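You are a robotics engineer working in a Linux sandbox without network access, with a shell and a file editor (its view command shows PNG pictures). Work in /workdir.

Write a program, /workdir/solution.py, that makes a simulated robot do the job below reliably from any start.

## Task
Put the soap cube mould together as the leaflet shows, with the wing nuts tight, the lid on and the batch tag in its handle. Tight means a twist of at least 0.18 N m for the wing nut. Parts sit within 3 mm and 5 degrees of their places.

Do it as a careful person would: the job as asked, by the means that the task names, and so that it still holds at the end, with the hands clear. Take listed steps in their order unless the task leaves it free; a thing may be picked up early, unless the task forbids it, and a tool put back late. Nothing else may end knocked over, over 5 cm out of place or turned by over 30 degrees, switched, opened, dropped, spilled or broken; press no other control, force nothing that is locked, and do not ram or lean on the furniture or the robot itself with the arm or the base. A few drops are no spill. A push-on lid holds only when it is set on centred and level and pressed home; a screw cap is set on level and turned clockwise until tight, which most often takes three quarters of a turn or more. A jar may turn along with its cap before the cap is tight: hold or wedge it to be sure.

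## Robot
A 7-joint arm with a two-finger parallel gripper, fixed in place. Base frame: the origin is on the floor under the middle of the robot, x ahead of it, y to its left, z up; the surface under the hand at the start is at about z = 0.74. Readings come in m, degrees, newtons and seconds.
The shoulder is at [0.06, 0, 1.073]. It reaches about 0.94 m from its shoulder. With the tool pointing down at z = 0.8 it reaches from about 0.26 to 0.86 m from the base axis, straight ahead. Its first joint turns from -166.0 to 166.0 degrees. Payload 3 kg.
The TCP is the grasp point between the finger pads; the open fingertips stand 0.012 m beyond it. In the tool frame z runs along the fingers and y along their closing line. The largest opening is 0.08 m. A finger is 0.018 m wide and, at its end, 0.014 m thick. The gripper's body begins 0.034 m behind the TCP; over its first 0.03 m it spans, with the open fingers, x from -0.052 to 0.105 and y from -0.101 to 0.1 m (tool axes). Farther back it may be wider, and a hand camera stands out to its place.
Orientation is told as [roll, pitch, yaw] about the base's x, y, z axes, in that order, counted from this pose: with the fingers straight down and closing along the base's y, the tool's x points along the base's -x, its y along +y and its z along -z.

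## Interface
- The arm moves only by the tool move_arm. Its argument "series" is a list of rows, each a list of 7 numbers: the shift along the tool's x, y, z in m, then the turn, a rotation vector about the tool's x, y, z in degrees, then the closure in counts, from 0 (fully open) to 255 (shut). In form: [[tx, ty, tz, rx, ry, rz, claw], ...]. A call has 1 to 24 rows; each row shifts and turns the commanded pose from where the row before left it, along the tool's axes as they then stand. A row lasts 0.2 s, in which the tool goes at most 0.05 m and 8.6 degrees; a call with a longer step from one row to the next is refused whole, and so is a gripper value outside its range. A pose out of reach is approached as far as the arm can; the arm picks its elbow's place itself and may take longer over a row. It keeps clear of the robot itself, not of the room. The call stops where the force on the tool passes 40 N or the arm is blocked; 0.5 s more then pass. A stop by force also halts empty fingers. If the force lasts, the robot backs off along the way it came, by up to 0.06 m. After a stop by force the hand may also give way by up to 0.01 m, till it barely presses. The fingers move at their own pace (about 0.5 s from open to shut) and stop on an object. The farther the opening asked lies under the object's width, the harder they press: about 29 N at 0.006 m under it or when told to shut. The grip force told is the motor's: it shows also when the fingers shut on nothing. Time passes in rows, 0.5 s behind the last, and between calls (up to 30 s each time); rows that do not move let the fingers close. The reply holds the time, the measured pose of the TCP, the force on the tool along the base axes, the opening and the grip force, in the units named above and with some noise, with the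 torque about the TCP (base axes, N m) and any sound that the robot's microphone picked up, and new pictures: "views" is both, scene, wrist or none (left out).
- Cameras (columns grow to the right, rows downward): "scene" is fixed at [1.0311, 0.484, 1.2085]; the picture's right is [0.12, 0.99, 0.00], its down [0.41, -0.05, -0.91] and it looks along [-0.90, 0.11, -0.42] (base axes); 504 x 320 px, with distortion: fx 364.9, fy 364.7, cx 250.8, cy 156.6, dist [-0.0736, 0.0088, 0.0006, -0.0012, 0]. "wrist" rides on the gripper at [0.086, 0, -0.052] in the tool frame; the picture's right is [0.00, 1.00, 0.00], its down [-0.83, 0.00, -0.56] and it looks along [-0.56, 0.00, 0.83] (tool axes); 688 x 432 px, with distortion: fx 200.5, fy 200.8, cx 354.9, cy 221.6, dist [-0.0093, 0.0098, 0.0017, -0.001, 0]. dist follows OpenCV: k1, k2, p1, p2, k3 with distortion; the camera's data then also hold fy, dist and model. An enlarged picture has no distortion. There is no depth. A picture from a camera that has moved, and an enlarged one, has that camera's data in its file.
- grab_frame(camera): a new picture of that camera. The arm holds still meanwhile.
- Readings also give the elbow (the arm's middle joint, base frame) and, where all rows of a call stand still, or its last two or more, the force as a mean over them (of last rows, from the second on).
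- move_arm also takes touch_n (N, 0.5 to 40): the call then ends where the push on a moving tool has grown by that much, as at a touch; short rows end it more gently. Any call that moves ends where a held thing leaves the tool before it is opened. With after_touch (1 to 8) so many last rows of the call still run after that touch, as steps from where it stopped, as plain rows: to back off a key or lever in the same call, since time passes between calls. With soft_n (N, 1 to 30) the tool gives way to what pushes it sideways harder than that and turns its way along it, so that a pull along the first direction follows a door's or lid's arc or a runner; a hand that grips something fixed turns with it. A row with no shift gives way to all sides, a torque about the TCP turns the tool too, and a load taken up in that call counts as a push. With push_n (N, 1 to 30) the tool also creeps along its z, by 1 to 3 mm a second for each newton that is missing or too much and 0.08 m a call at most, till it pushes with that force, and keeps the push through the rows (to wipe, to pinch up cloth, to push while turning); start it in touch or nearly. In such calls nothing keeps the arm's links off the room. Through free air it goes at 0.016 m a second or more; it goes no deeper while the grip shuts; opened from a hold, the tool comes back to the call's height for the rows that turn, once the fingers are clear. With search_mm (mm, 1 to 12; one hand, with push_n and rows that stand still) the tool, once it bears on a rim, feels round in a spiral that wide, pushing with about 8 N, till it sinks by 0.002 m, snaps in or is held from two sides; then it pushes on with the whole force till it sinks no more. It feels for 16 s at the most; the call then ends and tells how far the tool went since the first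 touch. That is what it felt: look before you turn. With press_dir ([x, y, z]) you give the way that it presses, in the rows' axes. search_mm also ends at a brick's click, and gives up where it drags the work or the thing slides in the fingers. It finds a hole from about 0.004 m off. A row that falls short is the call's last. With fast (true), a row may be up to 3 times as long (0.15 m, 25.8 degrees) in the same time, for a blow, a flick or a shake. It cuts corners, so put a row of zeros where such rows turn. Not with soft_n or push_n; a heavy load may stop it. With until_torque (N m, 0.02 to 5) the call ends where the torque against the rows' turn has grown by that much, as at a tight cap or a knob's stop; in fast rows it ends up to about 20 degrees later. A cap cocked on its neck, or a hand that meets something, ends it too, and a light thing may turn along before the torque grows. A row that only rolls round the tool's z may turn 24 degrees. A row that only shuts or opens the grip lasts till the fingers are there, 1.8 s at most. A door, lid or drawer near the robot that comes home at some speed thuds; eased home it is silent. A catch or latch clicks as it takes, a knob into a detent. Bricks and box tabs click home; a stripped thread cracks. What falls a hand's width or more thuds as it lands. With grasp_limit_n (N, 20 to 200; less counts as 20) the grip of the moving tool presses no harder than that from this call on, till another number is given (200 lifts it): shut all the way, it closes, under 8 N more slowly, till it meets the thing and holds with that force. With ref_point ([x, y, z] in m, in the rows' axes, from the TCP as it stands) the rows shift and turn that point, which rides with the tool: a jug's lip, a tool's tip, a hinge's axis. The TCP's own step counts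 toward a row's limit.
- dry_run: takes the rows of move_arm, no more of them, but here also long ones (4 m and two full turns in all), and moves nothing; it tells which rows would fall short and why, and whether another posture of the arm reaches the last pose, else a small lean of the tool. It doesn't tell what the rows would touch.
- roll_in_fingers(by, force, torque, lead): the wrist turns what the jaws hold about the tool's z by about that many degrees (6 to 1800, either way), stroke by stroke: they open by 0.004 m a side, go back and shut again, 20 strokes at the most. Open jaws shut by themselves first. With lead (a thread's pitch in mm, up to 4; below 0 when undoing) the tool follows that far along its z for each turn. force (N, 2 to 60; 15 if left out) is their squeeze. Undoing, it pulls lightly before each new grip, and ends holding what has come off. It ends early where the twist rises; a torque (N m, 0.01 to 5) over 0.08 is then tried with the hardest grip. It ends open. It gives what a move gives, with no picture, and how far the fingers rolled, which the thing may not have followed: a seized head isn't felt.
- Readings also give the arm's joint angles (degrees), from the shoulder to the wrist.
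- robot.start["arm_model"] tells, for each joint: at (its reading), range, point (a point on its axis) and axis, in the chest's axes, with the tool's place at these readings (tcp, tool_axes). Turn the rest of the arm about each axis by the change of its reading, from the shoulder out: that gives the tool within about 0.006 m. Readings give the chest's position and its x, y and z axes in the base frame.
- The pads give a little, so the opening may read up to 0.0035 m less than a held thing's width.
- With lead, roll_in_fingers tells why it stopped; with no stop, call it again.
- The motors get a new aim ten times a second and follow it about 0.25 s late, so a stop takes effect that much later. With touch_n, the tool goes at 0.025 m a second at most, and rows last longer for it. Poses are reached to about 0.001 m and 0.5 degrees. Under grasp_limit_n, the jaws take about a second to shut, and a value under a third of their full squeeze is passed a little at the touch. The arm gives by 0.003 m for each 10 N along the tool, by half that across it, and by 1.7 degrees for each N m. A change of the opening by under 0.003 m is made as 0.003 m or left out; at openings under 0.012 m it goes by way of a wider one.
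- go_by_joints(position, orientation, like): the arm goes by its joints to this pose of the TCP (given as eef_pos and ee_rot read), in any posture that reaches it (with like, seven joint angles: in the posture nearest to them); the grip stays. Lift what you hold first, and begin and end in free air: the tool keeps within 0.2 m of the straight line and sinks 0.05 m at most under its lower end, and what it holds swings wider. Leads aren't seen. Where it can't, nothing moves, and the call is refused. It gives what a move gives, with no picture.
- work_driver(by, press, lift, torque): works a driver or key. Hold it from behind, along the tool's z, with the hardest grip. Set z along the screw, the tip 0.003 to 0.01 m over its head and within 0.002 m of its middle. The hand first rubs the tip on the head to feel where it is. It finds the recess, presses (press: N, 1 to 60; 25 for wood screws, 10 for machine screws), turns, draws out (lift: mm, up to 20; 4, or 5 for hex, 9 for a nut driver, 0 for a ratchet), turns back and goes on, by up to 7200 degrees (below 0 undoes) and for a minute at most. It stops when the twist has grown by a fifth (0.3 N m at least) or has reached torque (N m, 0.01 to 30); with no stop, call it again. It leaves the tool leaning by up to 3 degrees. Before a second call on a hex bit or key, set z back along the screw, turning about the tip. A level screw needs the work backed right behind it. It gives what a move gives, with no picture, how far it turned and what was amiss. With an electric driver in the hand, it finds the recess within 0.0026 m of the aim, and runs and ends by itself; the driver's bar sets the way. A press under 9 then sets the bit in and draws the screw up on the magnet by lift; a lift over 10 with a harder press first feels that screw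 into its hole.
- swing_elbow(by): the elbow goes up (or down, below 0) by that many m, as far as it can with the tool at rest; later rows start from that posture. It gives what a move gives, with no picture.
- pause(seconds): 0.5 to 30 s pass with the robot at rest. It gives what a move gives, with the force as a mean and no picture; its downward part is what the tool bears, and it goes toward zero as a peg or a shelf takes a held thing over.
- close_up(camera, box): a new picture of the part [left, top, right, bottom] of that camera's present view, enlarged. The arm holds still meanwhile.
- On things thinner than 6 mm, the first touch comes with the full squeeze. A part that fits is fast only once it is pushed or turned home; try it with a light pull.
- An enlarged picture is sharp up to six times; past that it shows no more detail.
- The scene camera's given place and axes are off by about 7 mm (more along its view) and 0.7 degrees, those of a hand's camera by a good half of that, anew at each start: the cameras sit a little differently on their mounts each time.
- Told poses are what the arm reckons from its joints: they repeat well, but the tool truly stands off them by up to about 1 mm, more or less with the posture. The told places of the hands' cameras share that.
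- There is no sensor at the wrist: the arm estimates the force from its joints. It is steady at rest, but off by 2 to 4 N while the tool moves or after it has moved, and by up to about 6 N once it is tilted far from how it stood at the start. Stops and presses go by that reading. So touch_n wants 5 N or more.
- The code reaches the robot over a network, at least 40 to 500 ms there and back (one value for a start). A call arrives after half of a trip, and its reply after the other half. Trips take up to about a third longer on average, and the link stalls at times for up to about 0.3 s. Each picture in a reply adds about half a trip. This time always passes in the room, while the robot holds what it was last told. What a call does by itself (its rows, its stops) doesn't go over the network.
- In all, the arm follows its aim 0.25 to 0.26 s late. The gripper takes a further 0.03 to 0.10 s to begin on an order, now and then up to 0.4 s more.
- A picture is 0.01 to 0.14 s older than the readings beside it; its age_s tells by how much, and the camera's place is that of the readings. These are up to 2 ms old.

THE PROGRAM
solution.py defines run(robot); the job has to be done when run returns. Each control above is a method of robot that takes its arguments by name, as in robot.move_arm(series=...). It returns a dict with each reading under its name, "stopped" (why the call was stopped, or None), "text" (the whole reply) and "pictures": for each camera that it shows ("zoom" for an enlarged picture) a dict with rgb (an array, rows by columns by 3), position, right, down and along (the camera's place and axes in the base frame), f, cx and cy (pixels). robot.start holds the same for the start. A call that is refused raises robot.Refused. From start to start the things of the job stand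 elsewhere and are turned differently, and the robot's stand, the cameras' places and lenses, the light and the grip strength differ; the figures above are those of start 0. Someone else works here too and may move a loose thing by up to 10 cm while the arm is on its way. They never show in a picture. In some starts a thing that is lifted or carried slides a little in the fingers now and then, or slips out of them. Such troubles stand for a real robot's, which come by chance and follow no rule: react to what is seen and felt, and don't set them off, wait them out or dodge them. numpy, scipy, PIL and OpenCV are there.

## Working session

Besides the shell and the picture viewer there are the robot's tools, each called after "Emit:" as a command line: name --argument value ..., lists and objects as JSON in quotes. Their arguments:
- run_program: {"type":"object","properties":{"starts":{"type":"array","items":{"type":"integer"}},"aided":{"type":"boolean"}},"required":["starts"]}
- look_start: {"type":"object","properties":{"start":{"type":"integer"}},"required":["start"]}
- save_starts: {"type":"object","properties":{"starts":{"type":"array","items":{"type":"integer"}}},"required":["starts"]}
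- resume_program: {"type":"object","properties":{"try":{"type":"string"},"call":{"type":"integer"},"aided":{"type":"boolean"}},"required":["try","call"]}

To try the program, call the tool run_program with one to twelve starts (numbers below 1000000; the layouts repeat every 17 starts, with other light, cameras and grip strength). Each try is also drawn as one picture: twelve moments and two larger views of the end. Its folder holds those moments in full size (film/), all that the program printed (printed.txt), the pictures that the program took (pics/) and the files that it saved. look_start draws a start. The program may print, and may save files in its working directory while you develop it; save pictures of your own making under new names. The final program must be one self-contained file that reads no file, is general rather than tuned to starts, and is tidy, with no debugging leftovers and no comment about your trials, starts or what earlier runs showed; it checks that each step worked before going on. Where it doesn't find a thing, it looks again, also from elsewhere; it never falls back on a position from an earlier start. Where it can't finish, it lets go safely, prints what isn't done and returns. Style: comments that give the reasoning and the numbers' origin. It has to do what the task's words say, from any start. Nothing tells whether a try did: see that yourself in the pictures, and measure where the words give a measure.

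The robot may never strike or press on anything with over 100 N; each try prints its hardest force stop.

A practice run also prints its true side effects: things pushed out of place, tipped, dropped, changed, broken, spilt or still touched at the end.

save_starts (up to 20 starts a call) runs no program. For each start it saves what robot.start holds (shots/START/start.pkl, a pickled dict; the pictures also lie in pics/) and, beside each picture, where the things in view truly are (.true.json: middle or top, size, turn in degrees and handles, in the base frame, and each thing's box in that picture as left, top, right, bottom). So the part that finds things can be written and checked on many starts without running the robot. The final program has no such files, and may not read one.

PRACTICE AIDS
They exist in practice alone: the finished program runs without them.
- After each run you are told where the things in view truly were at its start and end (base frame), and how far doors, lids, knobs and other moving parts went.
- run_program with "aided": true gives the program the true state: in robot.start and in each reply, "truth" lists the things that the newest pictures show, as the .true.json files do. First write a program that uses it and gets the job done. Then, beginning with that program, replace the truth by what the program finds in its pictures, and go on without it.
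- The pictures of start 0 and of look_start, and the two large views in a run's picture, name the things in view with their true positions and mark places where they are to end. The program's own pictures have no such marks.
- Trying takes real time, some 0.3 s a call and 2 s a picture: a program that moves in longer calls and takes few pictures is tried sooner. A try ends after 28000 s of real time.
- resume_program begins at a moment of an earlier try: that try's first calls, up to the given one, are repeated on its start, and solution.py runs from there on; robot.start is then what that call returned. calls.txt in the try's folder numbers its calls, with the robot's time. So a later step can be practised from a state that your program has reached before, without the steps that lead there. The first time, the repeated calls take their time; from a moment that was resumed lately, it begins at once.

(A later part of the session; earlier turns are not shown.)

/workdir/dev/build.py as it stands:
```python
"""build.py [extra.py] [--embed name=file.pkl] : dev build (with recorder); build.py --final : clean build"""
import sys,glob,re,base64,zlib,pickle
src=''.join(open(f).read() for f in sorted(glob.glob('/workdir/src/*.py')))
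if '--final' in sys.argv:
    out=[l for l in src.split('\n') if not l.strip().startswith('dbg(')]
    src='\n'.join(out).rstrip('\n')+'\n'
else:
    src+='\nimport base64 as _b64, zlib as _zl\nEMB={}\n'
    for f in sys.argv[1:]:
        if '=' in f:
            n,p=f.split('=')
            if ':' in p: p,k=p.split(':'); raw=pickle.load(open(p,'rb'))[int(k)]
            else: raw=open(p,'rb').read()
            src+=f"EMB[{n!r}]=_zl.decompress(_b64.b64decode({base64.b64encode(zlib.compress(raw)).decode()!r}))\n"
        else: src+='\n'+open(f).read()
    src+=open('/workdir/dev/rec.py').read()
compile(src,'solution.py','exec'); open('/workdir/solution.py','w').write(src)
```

```bash
cd /workdir; cat dev/ev.py; cat dev/resume.py; ls runs/052_start2; grep -n "stopped\|=====\|INJ\|again\|GAVE\|measured\|set down\|pinched\|at ground\|lifted\|on top\|dragged" runs/052_start2/dbg.txt | cut -c1-190 | tail -120
```

```text
"ev.py RUN a b: dbg lines between calls a and b, without the routine ones"
import sys,glob,re
d=sorted(glob.glob(f'/workdir/runs/{sys.argv[1]}*'))[0]; a,b=map(int,sys.argv[2:4])
for l in open(d+'/dbg.txt'):
    m=re.match(r'\[(\d+)\|',l)
    if m and a<=int(m[1])<=b and not re.search(r'changed by as much|torque grew| free | pull | turned |in hand|  mould \[|spots|  down | at nut|on stud',l) or (m and a<=int(m[1])<=b and len(sys.argv)>4):
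        print(re.sub(r' +',' ',re.sub(r'np.float64|the commanded pose is( now the measured one)?|the arm was stopped on its way|; looking again','',l.strip()))[:150])
"""resume.py RUN CALL [extra.py] : builds a solution that goes on from a saved state (CALL must be a key of states.pkl; without CALL lists them)"""
import sys,glob,pickle,subprocess
d=sorted(glob.glob(f'/workdir/runs/{sys.argv[1]}*'))[0]; S=pickle.load(open(d+'/states.pkl','rb'))
if len(sys.argv)<3: print({k:pickle.loads(v)['left'] for k,v in S.items()}); sys.exit()
pickle.dump(pickle.load(open(d+'/rec.pkl','rb'))[0][2],open('/tmp/st.pkl','wb'))
F=pickle.loads(S[int(sys.argv[2])]).get('fixtures')
if F is None:
    exec(open('/workdir/dev/dv.py').read()); arm,bench,L=restore(sys.argv[1],min(S)); add_fixtures(sys.argv[1],arm,bench,L); F=[(p.shape.name,p.shape.size,p.place) for p in bench.fixtures]
pickle.dump(F,open('/tmp/fx.pkl','wb'))
subprocess.run(['python3','/workdir/dev/build.py','start=/tmp/st.pkl',f'state={d}/states.pkl:{sys.argv[2]}','fixtures=/tmp/fx.pkl','/workdir/dev/x_boot.py',*sys.argv[3:]])
calls.txt
dbg.txt
film
film.png
fits.pkl
pics
printed.txt
rec.pkl
solution.py
states.pkl
15:[99|106]   measured long wall near [-142.06  580.65  774.55] at [ -7.59 684.82 779.75] tilt 57.88 yaw 178.32 fallen True 0.52
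16:[109|154]   measured long wall near [ -3.21 681.77 790.87] at [ -5.38 681.22 792.44] tilt 3.19 yaw -0.75 fallen True 0.83
18:[109|154] ===== long wall grasp 0 0 0 45.0 yaw 179 way 0.0 fallen t 170.4
19:[116|154]   lifted 19.8 [ 1.  -1.7 -2.5] [ 0.16  0.16 -0.06]
33:[139|163] ===== long wall grasp 0 0 0 45.0 yaw -179 way 0.0  t 215.7
35:[148|165]   lifted 19.8 [ 0.9 -0.7 -2.9] [0.03 0.13 0.01]
46:[166|172] ===== short wall grasp 9 0 0 46.0 yaw 89 way 0.0  t 247.4
48:[175|174]   lifted 11.1 [ 0.4 -1.5 -1.3] [0.04 0.08 0.03]
51:[182|176]    stopped: stopped in row 5: the force on the tool changed by as much as was aske [ 0.6 -1.4  0.4] [ 0.24  0.02 -0.01] 11.1
55:[186|178]    stopped: stopped in row 5: the force on the tool changed by as much as was aske [ 0.7 -2.   0.9] [0.35 0.06 0.05] 11.1
59:[190|180]    stopped: stopped in row 5: the force on the tool changed by as much as was aske [ 0.7 -2.   0.3] [0.1  0.08 0.05] 11.1
63:[194|182]    stopped: stopped in row 5: the force on the tool changed by as much as was aske [ 1.5 -0.9  1.4] [ 0.16  0.18 -0.01] 11.1
75:[209|189] ===== short wall grasp -27 -4 0 46.0 yaw 88 way 0.0  t 291.3
77:[218|191]    stopped: stopped in row 4: the held thing left the tool; the commanded pose is  [ 0.  -1.  -0.7] [ 0.09 -0.04 -0.08] 0.0
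78:[218|191]   lifted 0.0 [ 0.  -1.  -0.7] [ 0.09 -0.04 -0.08]
79:[218|191] PRINT the fingers missed the short wall; looking again
80:[224|198]   mould again [ 0.81  0.32  0.85 -0.03  0.1   0.02] [np.float64(0.81), np.float64(0.81), np.float64(0.28), np.float64(0.2), np.float64(0.38), np.float64(0.48), np.float64(0.26)]
81:[249|248]   measured short wall near [583.48 641.75 774.66] at [582.71 641.32 775.64] tilt 0.0 yaw 88.22 fallen False 0.83
83:[249|248] ===== short wall grasp -27 -4 0 46.0 yaw 88 way 0.0  t 340.8
85:[258|250]   lifted 11.1 [ 0.6 -1.3 -0.7] [ 0.08 -0.04  0.03]
86:[260|250] INJECTED DROP 0.41
87:[261|250] PRINT injected; looking again
88:[265|257]   mould again [-0.26  0.05  0.43  0.03  0.09  0.05] [np.float64(0.81), np.float64(0.81), np.float64(0.3), np.float64(0.24), np.float64(0.38), np.float64(0.81), np.float64(0.44)]
89:[293|317]   measured short wall near [397.36 674.34 776.51] at [396.48 674.05 775.73] tilt 19.86 yaw 91.72 fallen True 0.88
91:[293|317] ===== short wall grasp -36 0 0 46.0 yaw 92 way 0.0 fallen t 404.1
92:[300|317]   lifted 14.1 [ 0.9 -1.2 -3.2] [ 0.03  0.29 -0.05]
93:[300|317] PRINT the fingers missed the short wall; looking again
94:[304|317]    stopped: stopped in row 7: the force on the tool changed by as much as was aske [ 2.  -1.7  0. ] [ 0.05  0.29 -0.03] 14.1
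95:[310|324]   mould again [-0.14 -0.08  0.55  0.08  0.07 -0.04] [np.float64(0.82), np.float64(0.82), np.float64(0.3), np.float64(0.46), np.float64(0.24), np.float64(0.39), np.float64(0.23)]
96:[335|371]   measured short divider near [448.61 649.37 771.47] at [366.   651.47 771.97] tilt 8.59 yaw -91.39 fallen True 0.72
97:[345|389]   measured short wall near [398.35 674.87 774.4 ] at [398.4  674.76 770.11] tilt 68.06 yaw 88.57 fallen True 0.91
99:[345|389] ===== drag short wall by [ -1.75 -69.98   0.  ] lean 0.0 yaw 135.0 at [-0.01  4.6  23.11]
100:[350|389]    stopped: stopped in row 2: the force on the tool changed by as much as was aske [ 0.3 -1.2 -0.7] [ 0.1  -0.01 -0.02] 0.0
101:[350|389]   on top [-0.35 -0.76  0.43 -0.1   0.1   0.1 ] [ 0.3 -1.2 -0.7]
102:[351|389]   dragged [ -0.71 -68.42  -0.53] [1.2 1.1 6.5]
103:[363|401]   measured short wall near [396.65 604.78 770.11] at [394.07 605.73 770.31] tilt 85.08 yaw 89.02 fallen True 0.9
104:[363|401] ===== lay out short wall on face True stays True grasp 32 0 0 14.3 yaw 89
105:[369|401]   at ground [-0.39  0.04  2.67 -0.22 -0.1  -0.07] [-0.1 -1.9  2.6]
106:[371|401]   lifted 49.2 [ 0.7 -1.3 -2. ] [ 0.04  0.01 -0.07]
107:[375|401]    stopped: stopped in row 21: the force on the tool changed by as much as was ask [ 0.7 -2.1  0.1] [0.1  0.16 0.01] 49.2
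108:[375|401]   set down [ 0.13 -0.14 14.16 -0.   -0.2  -0.07] [ 0.7 -2.1  0.1] 49.2
109:[377|401]    stopped: stopped in row 4: the force on the tool changed by as much as was aske [ 0.7 -2.2  0.5] [0.12 0.08 0.04] 61.2
110:[379|401]   pinched 49.2 [ 0.  -2.4 -0.2] 752.3
111:[393|413]   measured short wall near [676.94 486.35 752.46] at [675.98 456.38 746.91] tilt 90.43 yaw -0.19 fallen True 0.82
112:[393|413] ===== short wall grasp -9 -4 0 46.0 yaw -4 way 0.0 fallen t 589.5
113:[400|413]   lifted 11.1 [-0.5 -2.5 -1.9] [ 0.03 -0.14 -0.15]
124:[420|420] ===== long divider grasp -80 -12 4 42.0 yaw 178 way 0.0  t 639.0
126:[429|421]   lifted 2.1 [-0.4 -0.7 -2.1] [ 0.08 -0.18 -0.04]
137:[447|428] ===== long divider grasp -80 -20 14 46.0 yaw 174 way 0.0  t 670.2
139:[456|429]   lifted 2.4 [11.2 10.1 -7. ] [-0.22 -0.02 -0.14]
140:[458|429] INJECTED DROP 0.27
141:[459|429] PRINT injected; looking again
142:[464|436]   mould again [-0.83 -3.97 -0.02  0.07  0.06 -0.33] [np.float64(0.76), np.float64(0.76), np.float64(0.28), np.float64(0.41), np.float64(0.26), np.float64(0.38), np.float64(0.23
143:[492|485]   measured long divider near [395.32 738.61 766.39] at [403.84 736.42 769.17] tilt 90.86 yaw -1.94 fallen True 0.79
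145:[492|485] ===== lay out long divider on face True stays True grasp 18 4 -2 14.3 yaw 178
146:[498|485]   at ground [-0.1   0.41  4.7   0.05 -0.05 -0.04] [ 0.5 -1.5  0.4]
147:[500|485]   lifted 42.9 [ 1.4 -1.3 -1.1] [0.08 0.15 0.  ]
148:[504|485]    stopped: stopped in row 20: the force on the tool changed by as much as was ask [-0.4 -0.4  1.6] [ 0.01 -0.03  0.  ] 42.9
149:[504|485]   set down [-1.46  0.06 13.99  0.11 -0.1  -0.07] [-0.4 -0.4  1.6] 42.9
150:[506|485]    stopped: stopped in row 4: the force on the tool changed by as much as was aske [-1.3 -0.3  1.5] [-0.08 -0.06 -0.07] 54.9
151:[508|485]   pinched 42.9 [-0.5 -0.6  0.7] 752.7
152:[522|509]   measured long divider near [715.59 486.37 752.46] at [715.21 456.83 743.24] tilt 89.8 yaw -0.05 fallen True 0.84
153:[522|509] ===== long divider grasp -16 0 -2 42.0 yaw 0 way 0.0 fallen t 789.1
154:[529|509]   lifted 2.4 [ 1.  -2.9 -3.4] [ 0.15 -0.08  0.09]
165:[549|516] ===== short divider grasp 40 12 0 42.0 yaw 90 way 180.0 fallen t 838.3
166:[556|516]   lifted 2.1 [ 1.5 -2.4 -0.9] [ 0.13  0.12 -0.01]
177:[574|523] ===== short divider grasp 40 0 0 42.0 yaw 89 way 0.0  t 872.9
179:[578|524] PRINT the short divider is not where it was; looking again
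180:[582|531]   mould again [ 0.49  1.    0.12  0.16  0.03 -0.08] [np.float64(0.79), np.float64(0.79), np.float64(0.25), np.float64(0.79), np.float64(0.29), np.float64(0.19), np.float64(0.42
181:[607|586]   measured short divider near [448.55 643.34 771.29] at [391.59 603.26 760.61] tilt 67.57 yaw -91.81 fallen True 0.79
183:[607|586] ===== lay out short divider on face True stays True grasp 42 0 -12 16.8 yaw 88
184:[613|586]    stopped: stopped in row 4: the force on the tool changed by as much as was aske [-0.3 -0.7  1.1] [-0.07 -0.13 -0.07] 54.9
185:[613|586]   at ground [ 0.17 -0.22  2.63 -0.03  0.06 -0.02] [-0.3 -0.7  1.1]
186:[614|586]    stopped: stopped in row 1: the force on the tool passed its limit at 40 N (the  [-0.7 -2.9  6.3] [ 0.21 -0.13  0.01] 23.7
187:[615|586]   lifted 0.0 [ 0.8 -0.7 -2.4] [ 0.11  0.   -0.02]
188:[615|586] PRINT the fingers missed the short divider; looking again
189:[621|593]   mould again [-0.22 -0.43 -0.19  0.17  0.07  0.03] [np.float64(0.79), np.float64(0.79), np.float64(0.26), np.float64(0.79), np.float64(0.29), np.float64(0.2), np.float64(0.43)
190:[649|648]   measured short divider near [448.53 643.28 771.75] at [391.26 606.45 760.67] tilt 67.26 yaw -91.78 fallen True 0.78
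192:[649|648] ===== lay out short divider on face True stays True grasp 42 0 -12 16.8 yaw 88
193:[655|648]    stopped: stopped in row 4: the force on the tool changed by as much as was aske [-1.2 -0.9  2.5] [-0.07 -0.01  0.06] 54.6
194:[655|648]   at ground [ 0.18  0.21  2.52 -0.04 -0.07 -0.07] [-1.2 -0.9  2.5]
195:[657|648]   lifted 1.8 [-1.6 -2.   9.1] [0.08 0.02 0.09]
196:[657|648] PRINT the fingers missed the short divider; looking again
197:[661|648]    stopped: stopped in row 3: the force on the tool passed its limit at 41 N (the  [ 1.2 -0.6  1.6] [0.04 0.09 0.  ] 2.1
198:[667|655]   mould again [-0.4   0.41  0.13  0.06  0.1   0.03] [np.float64(0.79), np.float64(0.79), np.float64(0.25), np.float64(0.79), np.float64(0.3), np.float64(0.2), np.float64(0.42)]
199:[692|710]   measured short divider near [446.78 643.37 771.19] at [377.97 605.43 760.81] tilt 66.61 yaw -91.7 fallen True 0.77
201:[692|710] ===== lay out short divider on face True stays True grasp -53 12 -16 16.8 yaw 90
202:[698|710]    stopped: stopped in row 4: the force on the tool changed by as much as was aske [ 1.8 -0.2  0.5] [-0.03  0.25  0.  ] 54.9
203:[698|710]   at ground [-0.3  -0.36  1.78  0.05  0.08 -0.03] [ 1.8 -0.2  0.5]
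204:[699|710]    stopped: stopped in row 1: the force on the tool passed its limit at 80 N (the  [-2.1 -2.6  4.2] [-0.1   0.11  0.17] 34.8
205:[700|710]   lifted 2.1 [ 2.5 -0.6 -1.1] [-0.05  0.08 -0.11]
206:[700|710] PRINT GAVE UP short divider the fingers missed the short divider
207:[704|710]    stopped: stopped in row 2: the force on the tool changed by as much as was aske [-0.4 -1.1 -0.9] [-0.03  0.07  0.01] 2.1
208:[707|710] ===== short divider grasp 0 0 0 42.0 yaw 89 way 0.0  t 1092.0
210:[716|711]   lifted 2.1 [ 0.  -0.3 -1.1] [-0.02 -0.02  0.02]
211:[718|711] INJECTED DROP 0.86
212:[719|711] PRINT injected; looking again
213:[723|718]   mould again [ 0.29  0.25 -0.23  0.13  0.03 -0.03] [np.float64(0.72), np.float64(0.72), np.float64(0.25), np.float64(0.72), np.float64(0.33), np.float64(0.42), np.float64(0.21
214:[751|772]   measured short divider near [487.96 641.97 771.72] at [391.95 608.12 760.68] tilt 66.14 yaw -91.89 fallen True 0.8
216:[751|772] ===== lay out short divider on face True stays True grasp 42 0 -14 16.8 yaw 88
217:[756|772]    stopped: stopped in row 6: the force on the tool changed by as much as was aske [-1.1 -0.8  3. ] [-0.1  -0.07  0.05] 54.9
218:[756|772] PRINT the fingers met something beside the short divider; looking again
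219:[761|779]   mould again [-0.26 -0.73  0.12  0.06  0.08  0.02] [np.float64(0.72), np.float64(0.72), np.float64(0.28), np.float64(0.72), np.float64(0.24), np.float64(0.38), np.float64(0.23
220:[786|833]   measured short divider near [489.91 642.05 772.39] at [392.14 608.07 760.96] tilt 66.03 yaw -91.91 fallen True 0.85
222:[786|833] ===== drag short divider by [ -1.33 -39.98   0.  ] lean 0.0 yaw 105.0 at [-0.02  5.   14.24]
223:[790|833]    stopped: stopped in row 24: the force on the tool changed by as much as was ask [-0.5 -1.6  3.1] [ 0.07 -0.04  0.05] 0.0
224:[790|833]   on top [-0.57 -0.23 -4.17  0.3   0.1   0.2 ] [-0.5 -1.6  3.1]
225:[791|833]   dragged [ -1.03 -38.99   1.07] [-1.7  0.8  6.4]
226:[803|881]   measured short divider near [390.8  568.1  760.96] at [391.62 578.08 759.49] tilt 69.75 yaw -91.75 fallen True 0.8
227:[803|881] ===== lay out short divider on face True stays True grasp 32 0 -10 16.8 yaw 88
228:[809|881]    stopped: stopped in row 4: the force on the tool changed by as much as was aske [ 0.1 -1.8  1.9] [0.09 0.04 0.02] 54.9
229:[809|881]   at ground [-0.27 -0.19  2.52  0.05 -0.09 -0.04] [ 0.1 -1.8  1.9]
230:[811|881]   lifted 2.1 [-2.3  2.9  5.4] [0.07 0.14 0.08]
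231:[811|881] PRINT the fingers missed the short divider; looking again
232:[815|881]    stopped: stopped in row 3: the force on the tool changed by as much as was aske [-1.3 -2.8  6.8] [0.07 0.17 0.08] 2.1
233:[821|888]   mould again [ 0.28  0.22  0.15  0.05  0.08 -0.  ] [np.float64(0.73), np.float64(0.73), np.float64(0.29), np.float64(0.73), np.float64(0.25), np.float64(0.39), np.float64(0.23
234:[849|942]   measured short divider near [487.31 641.93 771.85] at [376.88 578.38 761.36] tilt 69.8 yaw -87.8 fallen True 0.81
236:[849|942] ===== lay out short divider on face True stays True grasp -11 0 -8 16.8 yaw 92
237:[854|942]    stopped: stopped in row 6: the force on the tool changed by as much as was aske [ 0.3 -0.5  1.5] [ 0.    0.06 -0.04] 54.9
238:[854|942] PRINT GAVE UP short divider the fingers met something beside the short divider
```

```bash
cd /workdir; f(){ grep "=====\|INJ\|PRINT\|measured\|set down\|pinched\|at ground\|lifted\|on top\|dragged\|limit" runs/052_start$1/dbg.txt | sed 's/  */ /g; s/; looking again//' | cut -c1-150; }; echo ---1; f 1 | awk 'NR>0' | tail -52; echo ---3; f 3 | tail -42
```

```text
---1
[47|34] lifted 35.3 [-1.5 -0.9 -1.2] [ 0.17 -0.11 0. ]
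[52|34] ===== long wall grasp 0 0 0 45.0 yaw 177 way 0.0 t 88.3
[62|36] lifted 19.8 [-0.8 0.5 -2.8] [-0.08 -0.07 -0.06]
[85|45] ===== long wall grasp 0 0 0 45.0 yaw 172 way 0.0 t 132.7
[94|47] lifted 19.8 [-1.4 -0.5 -2.3] [ 0.08 -0.14 -0.01]
[96|47] INJECTED DROP 0.8
[97|47] PRINT injected
[129|121] measured long wall near [110.02 521.09 793.54] at [110.18 521.47 793.2 ] tilt 9.36 yaw -128.36 fallen True 0.88
[129|121] ===== long wall grasp 0 0 0 45.0 yaw -128 way 0.0 fallen t 202.3
[136|121] lifted 19.8 [-1.4 0.6 -2.4] [-0.08 -0.1 -0.22]
[154|128] ===== short wall grasp 0 0 0 46.0 yaw 90 way 0.0 t 241.8
[163|130] lifted 11.3 [-1.1 -1.9 -1.7] [ 0.2 -0.04 0.05]
[165|130] INJECTED DROP 0.52
[166|130] PRINT injected
[195|199] measured short wall near [560.14 557.56 774.62] at [615.77 639.76 748.48] tilt 104.71 yaw -90.2 fallen True 0.32
[205|247] measured short wall near [366.02 591.53 781.8 ] at [366.19 592. 780.69] tilt 6.56 yaw -90.14 fallen True 0.79
[205|247] ===== short wall grasp -45 0 0 46.0 yaw 90 way 0.0 fallen t 316.8
[212|247] lifted 11.3 [-1.5 -1. -3. ] [ 0.16 -0.02 -0.21]
[230|254] ===== short wall grasp 0 0 0 46.0 yaw 90 way 0.0 t 351.3
[239|256] lifted 11.3 [-0.1 -0.1 -1.3] [ 0.07 0.09 -0.21]
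[257|263] ===== long divider grasp 0 0 0 42.0 yaw 0 way 0.0 t 382.2
[266|264] lifted 2.5 [-1.7 0.7 -1.9] [-0.04 -0.06 -0.17]
[268|264] INJECTED DROP 0.62
[269|264] PRINT injected
[301|329] measured long divider near [455.34 702.48 771.54] at [378.06 817.15 758.49] tilt 54.78 yaw 0.9 fallen True 0.44
[311|377] measured long divider near [211.41 619.52 810.26] at [208.51 814.85 756.13] tilt 61.98 yaw 0.94 fallen True 0.51
[336|435] measured long divider near [454.89 702.67 771.68] at [378.05 817.6 757.77] tilt 54.73 yaw -179.16 fallen True 0.44
[346|483] measured long divider near [210.1 619.6 810.22] at [210.43 621.52 804.71] tilt 90.75 yaw -179.77 fallen True 0.85
[346|483] ===== lay out long divider on face True stays True grasp 0 0 0 14.3 yaw -180
[352|483] at ground [-0.23 0.19 4.07 0.03 -0.14 -0.07] [-1.5 -1.3 -1. ]
[354|483] lifted 43.0 [-2.4 0.6 -3. ] [ 0.04 -0.21 -0.38]
[358|483] set down [ 0.59 0.1 13.89 -0.1 0.1 0.08] [-2.1 1.3 1.8] 43.0
[362|483] pinched 43.0 [-2.3 0.9 2.3] 752.3
[376|495] measured long divider near [697.31 385.8 752.09] at [697.76 355.9 742.67] tilt 89.54 yaw 179.6 fallen True 0.87
[376|495] ===== long divider grasp 0 0 0 42.0 yaw 0 way 180.0 fallen t 581.0
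[383|495] lifted 2.5 [-0.3 1.7 -5.3] [ 0.31 -0.34 -0.35]
[403|502] ===== long divider grasp -16 0 0 42.0 yaw 0 way 0.0 t 629.3
[412|503] lifted 2.8 [-0.9 -0.3 -1.7] [-0.01 -0.08 -0.2 ]
[430|510] ===== short divider grasp 32 0 0 42.0 yaw 90 way 180.0 t 661.3
[439|511] lifted 2.5 [-0.7 -0.4 -0.4] [ 0.11 0.04 -0.28]
[441|511] INJECTED DROP 0.69
[442|511] PRINT injected
[474|574] measured short divider near [385.17 557.18 771.11] at [192.58 588.92 777.57] tilt 90.97 yaw 177.52 fallen True 0.55
[484|622] measured short divider near [181.02 586.87 788.79] at [187.89 582.01 781.93] tilt 59.29 yaw -0.28 fallen True 0.81
[484|622] PRINT the hand finds no room at the short divider
[512|685] measured short divider near [386.17 557.72 771.35] at [193.76 588.8 777.87] tilt 93.25 yaw 177.19 fallen True 0.52
[522|733] measured short divider near [186.89 584.16 784.59] at [187.7 582.3 781.48] tilt 58.07 yaw 179.75 fallen True 0.8
[522|733] PRINT the hand finds no room at the short divider
[553|796] measured short divider near [386.09 557.16 771.26] at [206.86 587.73 784.01] tilt 95.97 yaw -4.32 fallen True 0.52
[563|844] measured short divider near [187.25 586.93 788.61] at [187.72 582.15 781.62] tilt 59.16 yaw -0.27 fallen True 0.82
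[563|844] PRINT GAVE UP short divider the hand finds no room at the short divider
[563|844] PRINT real s 1232 cpu 371
---3
[248|234] ===== drag short wall by [ -0.81 -39.99 0. ] lean 0.0 yaw 0.0 at [-0. 4.08 23.3 ]
[252|234] on top [ 0.45 0.35 -1.76 0.1 0.1 -0.2 ] [-1.9 0.4 1.1]
[253|234] dragged [ -1.45 -39.25 -0.84] [-1.3 4.4 5.2]
[265|258] measured short wall near [276.88 597.41 783.62] at [276.8 632.37 781.56] tilt 76.6 yaw 88.75 fallen True 0.79
[265|258] ===== lay out short wall on face True stays True grasp 53 16 -4 16.8 yaw 91
[270|258] PRINT the fingers met something beside the short wall
[303|299] measured short wall near [275.96 631.68 786.83] at [276.77 632.36 781.59] tilt 76.25 yaw 88.76 fallen True 0.78
[303|299] ===== drag short wall by [ -0.87 -39.99 0. ] lean 0.0 yaw 165.0 at [-0.13 2.92 23.65]
[307|299] on top [ 0.29 -0.15 -1.63 0.1 -0.1 -0.1 ] [-1. -0.3 0.9]
[308|299] dragged [ -0.48 -40.23 -4.47] [-1.1 1.1 1.5]
[320|323] measured short wall near [275.9 592.37 781.59] at [275.35 629.23 777.09] tilt 93.08 yaw -91.19 fallen True 0.9
[320|323] ===== drag short wall by [ -0.83 -39.99 0. ] lean 12.0 yaw 0.0 at [-0.14 5.78 26. ]
[325|323] on top [-0.87 0.17 0.73 -0.02 0.1 0.1 ] [-0.4 -0.2 0.9]
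[326|323] dragged [ -1.6 -37.53 -1.3 ] [-2. 7.8 6.5]
[338|335] measured short wall near [274.52 589.23 777.09] at [274.84 603.79 776.86] tilt 93.19 yaw -91.21 fallen True 0.89
[338|335] ===== lay out short wall on face True stays True grasp -42 0 0 14.3 yaw 89
[343|335] PRINT the fingers met something beside the short wall
[373|380] measured short wall near [274.82 603.91 778.43] at [274.72 603.8 776.96] tilt 92.37 yaw -91.19 fallen True 0.86
[373|380] ===== drag short wall by [-39.99 0.83 0. ] lean 12.0 yaw -90.0 at [-45.33 -0.44 25.65]
[378|380] on top [-0.91 -0. 0.12 -0.1 -0.1 -0. ] [-2. -0.6 1.1]
[379|380] dragged [-39.9 1.83 -7.21] [ 0.3 -0.9 1.7]
[391|404] measured short wall near [234.73 604.63 776.96] at [274.94 603.28 777.03] tilt 88.18 yaw -92.24 fallen True 0.84
[391|404] ===== lay out short wall on face True stays True grasp 53 4 6 14.3 yaw -92
[397|404] at ground [-0.29 -0.54 4.67 -0.17 -0.24 -0.06] [-0.3 -0.2 0.6]
[399|404] lifted 52.9 [-0.8 0.9 -0.9] [ 0.23 -0.24 -0.07]
[403|404] set down [-0.52 0.25 -8.92 -0. 0.2 -0.04] [-0.9 0.4 2.3] 52.6
[407|404] pinched 52.6 [-0.3 0.2 1.2] 753.0
[421|416] measured short wall near [610.65 436.41 751.76] at [611.57 404.94 746.08] tilt 90.19 yaw -179.77 fallen True 0.92
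[421|416] ===== lay out short wall on face True stays True grasp 0 0 0 14.3 yaw 0
[427|416] at ground [-0.23 0.63 -0.67 -0.19 0.17 -0.07] [-1. -0.5 2.8]
[429|416] lifted 49.6 [-0.4 0.2 -1.4] [ 0.01 0. -0.1 ]
[433|416] set down [ 0.75 -0.69 1.46 -0.2 0. -0.14] [-1.6 0.3 1.7] 49.0
[437|416] pinched 49.6 [-0.3 0. 0.7] 755.2
[451|428] measured short wall near [610.65 436.41 751.76] at [612.25 403.35 746.79] tilt 84.01 yaw -177.71 fallen True 0.93
[451|428] ===== lay out short wall on face True stays True grasp 0 0 0 14.3 yaw 2
[457|428] at ground [-0.38 0.56 3.47 -0.11 -0.22 -0.24] [-1.2 0.7 2.1]
[459|428] lifted 49.6 [ 0.5 0.1 -0.4] [ 0.16 0.12 -0.28]
[463|428] set down [ 0.85 -0.39 10.96 0.4 0.1 0.16] [0.5 0.6 1.6] 49.6
[467|428] pinched 49.8 [-0.4 -0.6 0.7] 752.3
[481|440] measured short wall near [610.65 436.41 751.76] at [612.52 406.12 749.07] tilt 90.25 yaw -179.95 fallen True 0.92
[481|440] PRINT GAVE UP short wall no grasp on the short wall serves at its seat
[481|440] PRINT real s 1388 cpu 436
```

```bash
cd /workdir; sed 's/  */ /g; s/; looking again//; s/np.float64//g' runs/052_start12/dbg.txt | cut -c1-150 | grep -v "mould again\|survey" | sed -n 8,75p
```

```text
[52|34] ===== long wall grasp 0 0 0 45.0 yaw 180 way 0.0 t 90.7
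[57|36] part [-0.49 -0.26 -0.19 0.06 -0.09 -0.03] 0.89 0.78 146
[62|36] lifted 20.0 [-0.2 0.5 -1.8] [-0.06 -0.13 0.08]
[64|36] INJECTED DROP 0.52
[65|36] PRINT injected
[98|106] measured long wall near [-150.1 420.57 774.33] at [-81.06 378.09 746.27] tilt 102.18 yaw 179.61 fallen True 0.43
[108|154] measured long wall near [102.38 623.64 783.83] at [103.56 620.38 794.61] tilt 0.16 yaw -0.73 fallen True 0.87
[108|154] ===== long wall grasp 0 0 0 45.0 yaw -1 way 0.0 fallen t 177.8
[115|154] lifted 20.0 [ 0.6 0.7 -2.9] [-0.06 0.08 0.05]
[120|155] mould [-0.63 -0.52 -0.07 0.05 -0.08 -0.08] 0.9 | part [-0.15 0.19 -0.19 -0.1 -0.01 0.13] 0.88 258
[120|156] mould [-0.62 -0.52 -0.1 0.03 -0.08 -0.08] 0.9 | part [-0.25 0.17 -0.14 -0.07 -0.02 0.13] 0.88 258
[122|156] stopped: stopped in row 4: the held thing left the tool; the commanded pose is [ 2.5 -0.2 2.1] [0.09 0.16 0.3 ] 0.0
[124|157] mould [-0.18 0.63 0.35 0.1 -0. -0.09] 0.79 | part [ 0.31 1.23 1.65 0.68 0.17 -0.23] 0.27 263
[124|158] mould [-0.18 0.1 -0.3 0.04 -0.13 0.03] 0.8 | part [-8.1 -0.2 -8.36 -0.27 -5.29 0.48] 0.29 249
[124|159] mould [-0.16 0.31 -0.1 0.03 -0.08 -0.01] 0.8 | part [-6.57 -0.12 9.47 0.08 -7.21 0.61] 0.26 280
[124|160] mould [-0.17 0.35 -0.03 0.05 -0.07 -0.02] 0.81 | part [ 7.6 -0.2 10.3 -0.1 -4.2 0.06] 0.24 308
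[124|161] mould [ 0.01 0.18 -0.12 0.01 -0.03 -0. ] 0.79 | part [ 9.73 0.64 -2.5 0.1 2.22 0.07] 0.25 183
[124|162] mould [-0.19 0.35 -0.06 0.03 -0.09 -0. ] 0.81 | part [-10.7 -0.74 -0.05 -0.36 -2.07 -0. ] 0.29 306
[124|162] PRINT the long wall is not seen in the hand
[155|232] measured long wall near [-150.19 420.61 774.15] at [-82.49 377.75 746.33] tilt 98.6 yaw 179.76 fallen True 0.43
[165|280] measured long wall near [208.17 707.74 769.59] at [209.07 708.75 741.43] tilt 77.81 yaw 0.11 fallen True 0.39
[175|328] measured long wall near [216.41 620.45 769.53] at [215.24 707.26 769.47] tilt 109.86 yaw 0.08 fallen True 0.53
[204|394] measured long wall near [-150.11 420.53 774.13] at [-75.32 377.31 744.63] tilt 82.15 yaw -0.03 fallen True 0.44
[214|442] measured long wall near [208.14 708.23 769.77] at [218.36 705.41 755.28] tilt 85.66 yaw 0.58 fallen True 0.4
[224|490] measured long wall near [216.41 620.45 769.53] at [215.18 707.27 769.32] tilt 70.43 yaw 179.98 fallen True 0.54
[224|490] ===== long wall grasp 0 0 0 45.0 yaw -176 way 0.0 t 381.9
[228|492] part [-0.48 -0.07 0.31 0.04 -0.07 -0.09] 0.87 0.74 145
[233|492] lifted 20.0 [ 0. -1.5 -2.3] [ 0.15 -0.05 0.06]
[238|493] mould [-0.67 0.09 -0.41 0.1 -0.09 -0.01] 0.81 | part [-0.7 0.18 -0.01 0.08 -0.07 0.24] 0.89 262
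[238|494] mould [-0.68 0.08 -0.42 0.11 -0.09 -0.02] 0.81 | part [-0.73 0.18 0. 0.1 -0.07 0.24] 0.89 262
[240|494] stopped: stopped in row 9: the force on the tool changed by as much as was aske [ 1.1 -0.3 1.3] [-0.04 0.14 0.21] 20.0
[242|495] mould [ 0. -0.32 -0.48 0.09 -0.09 -0. ] 0.8 | part [-0.02 -0.02 -0.1 0.01 0.13 -0.03] 0.91 256
[242|496] mould [-0. -0.33 -0.48 0.09 -0.1 -0. ] 0.8 | part [-0.05 -0.03 -0.09 0.02 0.13 -0.03] 0.91 256
[242|496] down (0, 0, 0) [ 0.08 0.36 56.84 0.11 0.14 -0.2 ] [ 1.1 -0.3 1.3]
[247|497] mould [-0.04 0.11 -0.49 0.04 -0.08 -0.01] 0.8 | part [ 0.1 0.02 -0.22 0.11 -0.43 0.17] 0.9 258
[247|498] mould [-0.03 0.11 -0.48 0.05 -0.06 -0.01] 0.8 | part [ 0.12 0.02 -0.25 0.11 -0.46 0.17] 0.9 257
[247|498] down (0, 0, 0) [-0.65 0.05 51.63 -0.14 0.15 0.14] [ 1.2 -0.4 -2.1]
[249|498] stopped: stopped in row 3: the force on the tool changed by as much as was aske [ 0.5 -1. 0.7] [ 0. -0.13 0.1 ] 20.0
[251|499] mould [-0.09 -0.03 -0.37 0.06 -0.09 0.03] 0.8 | part [-0.05 -0.05 0. -0.24 -0.06 -0.04] 0.88 257
[251|500] mould [-0.09 -0.03 -0.37 0.06 -0.09 0.03] 0.8 | part [-0.06 -0.05 -0. -0.24 -0.06 -0.04] 0.88 257
[251|500] down (0, 0, 0) [-0.71 -0.07 50.88 -0.3 0.22 0.05] [ 0.5 -1. 0.7]
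[253|500] stopped: stopped in row 3: the force on the tool changed by as much as was aske [ 0.3 -1.5 -0.9] [0.06 0.13 0.2 ] 20.0
[255|501] mould [-0.02 0.23 -0.22 0.09 -0.09 0.01] 0.8 | part [-0.02 0.01 0.26 -0.36 0.09 -0.06] 0.87 256
[255|502] mould [-0.02 0.22 -0.23 0.09 -0.09 0.01] 0.8 | part [-0.02 0.01 0.28 -0.36 0.1 -0.06] 0.87 256
[255|502] down (0, 0.7, 0) [ 0.03 -0. 50.44 -0.49 -0.07 -0.2 ] [ 0.3 -1.5 -0.9]
[257|502] stopped: stopped in row 3: the force on the tool changed by as much as was aske [ 0.3 -0.4 -0.5] [-0.01 0.06 0.18] 20.0
[259|503] mould [-0. -0.03 -0.35 0.09 -0.09 -0.01] 0.79 | part [-0.02 -0.01 -0.17 0.09 -0.38 0.03] 0.85 256
[259|504] mould [ 0. -0.05 -0.37 0.08 -0.08 -0.01] 0.79 | part [-0. -0.02 -0.25 0.13 -0.46 0.03] 0.85 256
[259|504] down (0, -0.7, 0) [-0.03 -0.36 50.65 -0.09 0.12 0.09] [ 0.3 -0.4 -0.5]
[261|504] stopped: stopped in row 3: the force on the tool changed by as much as was aske [ 1. -0.7 0.2] [-0.17 0.06 0.14] 20.0
[263|505] mould [ 0.06 -0. -0.26 0.07 -0.07 0. ] 0.8 | part [ 0.02 -0. -0.09 -0.06 -0.21 0.03] 0.86 256
[263|506] mould [ 0.06 -0.01 -0.26 0.07 -0.07 -0. ] 0.8 | part [ 0.03 -0. -0.12 -0.04 -0.24 0.03] 0.86 256
[263|506] down (0.7, 0, 0) [-0.09 -0.24 50.67 -0.04 0.11 0.06] [ 1. -0.7 0.2]
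[265|506] stopped: stopped in row 3: the force on the tool changed by as much as was aske [ 0.7 -1.7 -0.3] [ 0.05 0.09 -0.15] 20.0
[267|507] mould [ 0.09 -0.04 -0.51 0.09 -0.09 -0.01] 0.8 | part [-0. -0.02 -0. -0.16 -0.08 0.1 ] 0.86 255
[267|508] mould [ 0.09 -0.04 -0.51 0.09 -0.09 -0.01] 0.8 | part [-0. -0.02 -0. -0.16 -0.09 0.1 ] 0.86 255
[267|508] down (-0.7, 0, 0) [-0.08 -0.25 50.89 0.08 0.01 0.07] [ 0.7 -1.7 -0.3]
[269|508] stopped: stopped in row 3: the force on the tool changed by as much as was aske [ 1.1 -1.7 -0.5] [ 0.06 0.1 -0.29] 20.0
[271|509] mould [ 0.14 -0.24 -0.54 0.08 -0.09 0.02] 0.8 | part [ 0.01 0.03 -0.15 0.1 -0.06 0.15] 0.86 257
[271|510] mould [ 0.14 -0.25 -0.55 0.08 -0.09 0.01] 0.8 | part [-0.02 0.03 -0.16 0.12 -0.08 0.15] 0.86 256
[271|510] down (0, 0, 0.4) [-0.32 -0.04 50.99 -0. 0.17 0.1 ] [ 1.1 -1.7 -0.5]
[273|510] stopped: stopped in row 3: the force on the tool changed by as much as was aske [ 1.2 -1.8 -1.9] [-0.04 0.27 0.08] 20.0
[275|511] mould [-0.2 0.09 -0.23 0.09 -0.08 0.01] 0.8 | part [-0.05 0.02 0.2 -0.09 -0.45 -0.2 ] 0.85 259
[275|512] mould [-0.19 0.05 -0.29 0.08 -0.06 -0.01] 0.8 | part [-0.05 0.01 0.09 0.01 -0.58 -0.19] 0.86 258
[275|512] down (0, 0, -0.4) [-0.06 0.08 50.47 -0.1 0.01 -0. ] [ 1.2 -1.8 -1.9]
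[277|512] stopped: stopped in row 3: the force on the tool changed by as much as was aske [-0.4 -2.6 -1. ] [-0.14 0.14 -0.04] 20.0
[279|513] mould [ 0.03 0.17 -0.17 0.1 -0.1 0.01] 0.8 | part [-0.02 -0. 0.12 -0.17 0.05 0.01] 0.88 258
[279|514] mould [ 0.03 0.16 -0.18 0.1 -0.1 0.01] 0.8 | part [-0.03 -0. 0.14 -0.17 0.05 0.01] 0.88 258
```

```bash
cd /workdir; cat dev/t41.py | head -30; for b in 043 051; do python3 dev/t41.py $b 2>&1 | tail -22 | cut -c1-170; done
```

```text
"where the drops happened: calls before each"
import glob,re,pickle,sys,numpy as np
for d in sorted(x for a in sys.argv[1:] for x in glob.glob(f'/workdir/runs/{a}*')):
    L=pickle.load(open(d+'/rec.pkl','rb')); cur={}
    names=[(int(l[1:l.index('|')]),l.split('=====')[1].strip()[:38]) for l in open(d+'/dbg.txt') if '=====' in l]
    for i,(n,k,r) in enumerate(L):
        if isinstance(r,dict) and 'left the tool' in (r.get('stopped') or '') and r['gripper_width']<.0005:
            j=i-1
            while not(L[j][0]=='move_arm' and len(L[j][1]['series'])==1 and L[j][1]['series'][0][6]==255 and not any(L[j][1]['series'][0][:6])): j-=1
            g=L[j][2]; nm=(['makeroom']+[x for c,x in names if c<=i])[-1]
            print(d.split('start')[-1],i,nm,'|',n,len(k.get('series',[])),re.findall(r'row (\d+)',r['stopped']),'calls since grip',i-j,'dt %.1f'%(r['t']-g['t']),'dz %.0f dxy %.0f'%((r['eef_pos'][2]-g['eef_pos'][2])*1e3,np.linalg.norm(np.subtract(r['eef_pos'],g['eef_pos'])[:2])*1e3),'F',g['gripper_force'])
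69 537 nut [-0.12 -0.07] pitch 0.0 yaws 352.4 | go_by_joints 0 [] calls since grip 3 dt 4.9 dz 178 dxy 54 F 44.3
69 642 nut [-0.12 -0.07] pitch 0.0 yaws 352.3 | go_by_joints 0 [] calls since grip 3 dt 5.3 dz 178 dxy 69 F 44.3
69 1028 lid grasp 0 0 0 yaw 172 way 180.0 t 18 | go_by_joints 0 [] calls since grip 11 dt 19.1 dz 186 dxy 300 F 44.4
73 1098 nut [-0.12  0.07] pitch 0.0 yaws 353.7 | go_by_joints 0 [] calls since grip 3 dt 6.4 dz 179 dxy 444 F 40.2
75 48 makeroom | move_arm 6 ['6'] calls since grip 2 dt 3.1 dz 177 dxy 1 F 21.5
75 79 makeroom | move_arm 4 ['4'] calls since grip 1 dt 1.5 dz 25 dxy 0 F 21.3
75 864 lid grasp -18 0 0 yaw 85 way 0.0 t 147 | move_arm 4 ['4'] calls since grip 1 dt 1.4 dz 26 dxy 1 F 21.1
81 535 nut [-0.12 -0.07] pitch 0.0 yaws 351.7 | move_arm 6 ['5'] calls since grip 2 dt 3.4 dz 130 dxy 0 F 38.8
84 462 nut [0.12 0.07] pitch 0.0 yaws 329.22  | go_by_joints 0 [] calls since grip 3 dt 6.7 dz 186 dxy 181 F 20.7
84 897 nut [-0.12  0.07] pitch 0.0 yaws 347.5 | move_arm 6 ['3'] calls since grip 2 dt 3.3 dz 95 dxy 2 F 20.8
84 1083 nut [ 0.12 -0.07] pitch 0.0 yaws 324.9 | move_arm 7 ['4'] calls since grip 5 dt 11.9 dz 110 dxy 186 F 21.0
85 332 clamp bar grasp 0 0 0 yaw 0 way 0.0 t  | move_arm 4 ['4'] calls since grip 1 dt 1.3 dz 25 dxy 1 F 34.1
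85 388 clamp bar grasp 0 0 0 yaw -1 way 180.0 | move_arm 5 ['1'] calls since grip 2 dt 1.9 dz 27 dxy 0 F 33.9
85 449 clamp bar grasp 0 0 0 yaw -1 way 180.0 | go_by_joints 0 [] calls since grip 3 dt 8.9 dz 179 dxy 201 F 33.7
87 151 short wall grasp -27 -4 0 yaw 88 way 0 | move_arm 5 ['4'] calls since grip 2 dt 3.0 dz 124 dxy 1 F 36.0
87 454 clamp bar grasp 0 0 0 yaw -2 way 0.0 t | move_arm 6 ['6'] calls since grip 2 dt 3.4 dz 172 dxy 0 F 35.9
88 693 nut [-0.12  0.07] pitch 0.0 yaws 355.1 | move_arm 6 ['6'] calls since grip 2 dt 3.4 dz 184 dxy 0 F 24.5
91 90 long wall grasp 0 0 0 yaw 171 way 0.0  | move_arm 5 ['5'] calls since grip 2 dt 3.0 dz 156 dxy 0 F 21.0
91 226 long divider grasp -64 -12 4 yaw 179 w | move_arm 5 ['5'] calls since grip 2 dt 3.2 dz 159 dxy 2 F 21.9
92 367 clamp bar grasp 0 0 0 yaw -2 way 180.0 | go_by_joints 0 [] calls since grip 3 dt 10.4 dz 167 dxy 237 F 29.1
93 126 short wall grasp 0 0 0 yaw 90 way 0.0  | move_arm 5 ['5'] calls since grip 2 dt 3.1 dz 155 dxy 0 F 36.4
93 1024 nut [-0.12  0.07] pitch 0.0 yaws 356.2 | move_arm 4 ['4'] calls since grip 1 dt 1.3 dz 24 dxy 1 F 36.8
94 176 long divider grasp 0 0 0 yaw -45 way 0 | move_arm 5 ['5'] calls since grip 2 dt 2.8 dz 157 dxy 1 F 40.3
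94 815 nut [ 0.12 -0.07] pitch 0.0 yaws 309.8 | move_arm 7 ['5'] calls since grip 4 dt 6.4 dz 84 dxy 106 F 40.3
95 208 long divider grasp -80 -16 12 yaw 177  | move_arm 5 ['1'] calls since grip 2 dt 2.6 dz 29 dxy 6 F 35.1
```

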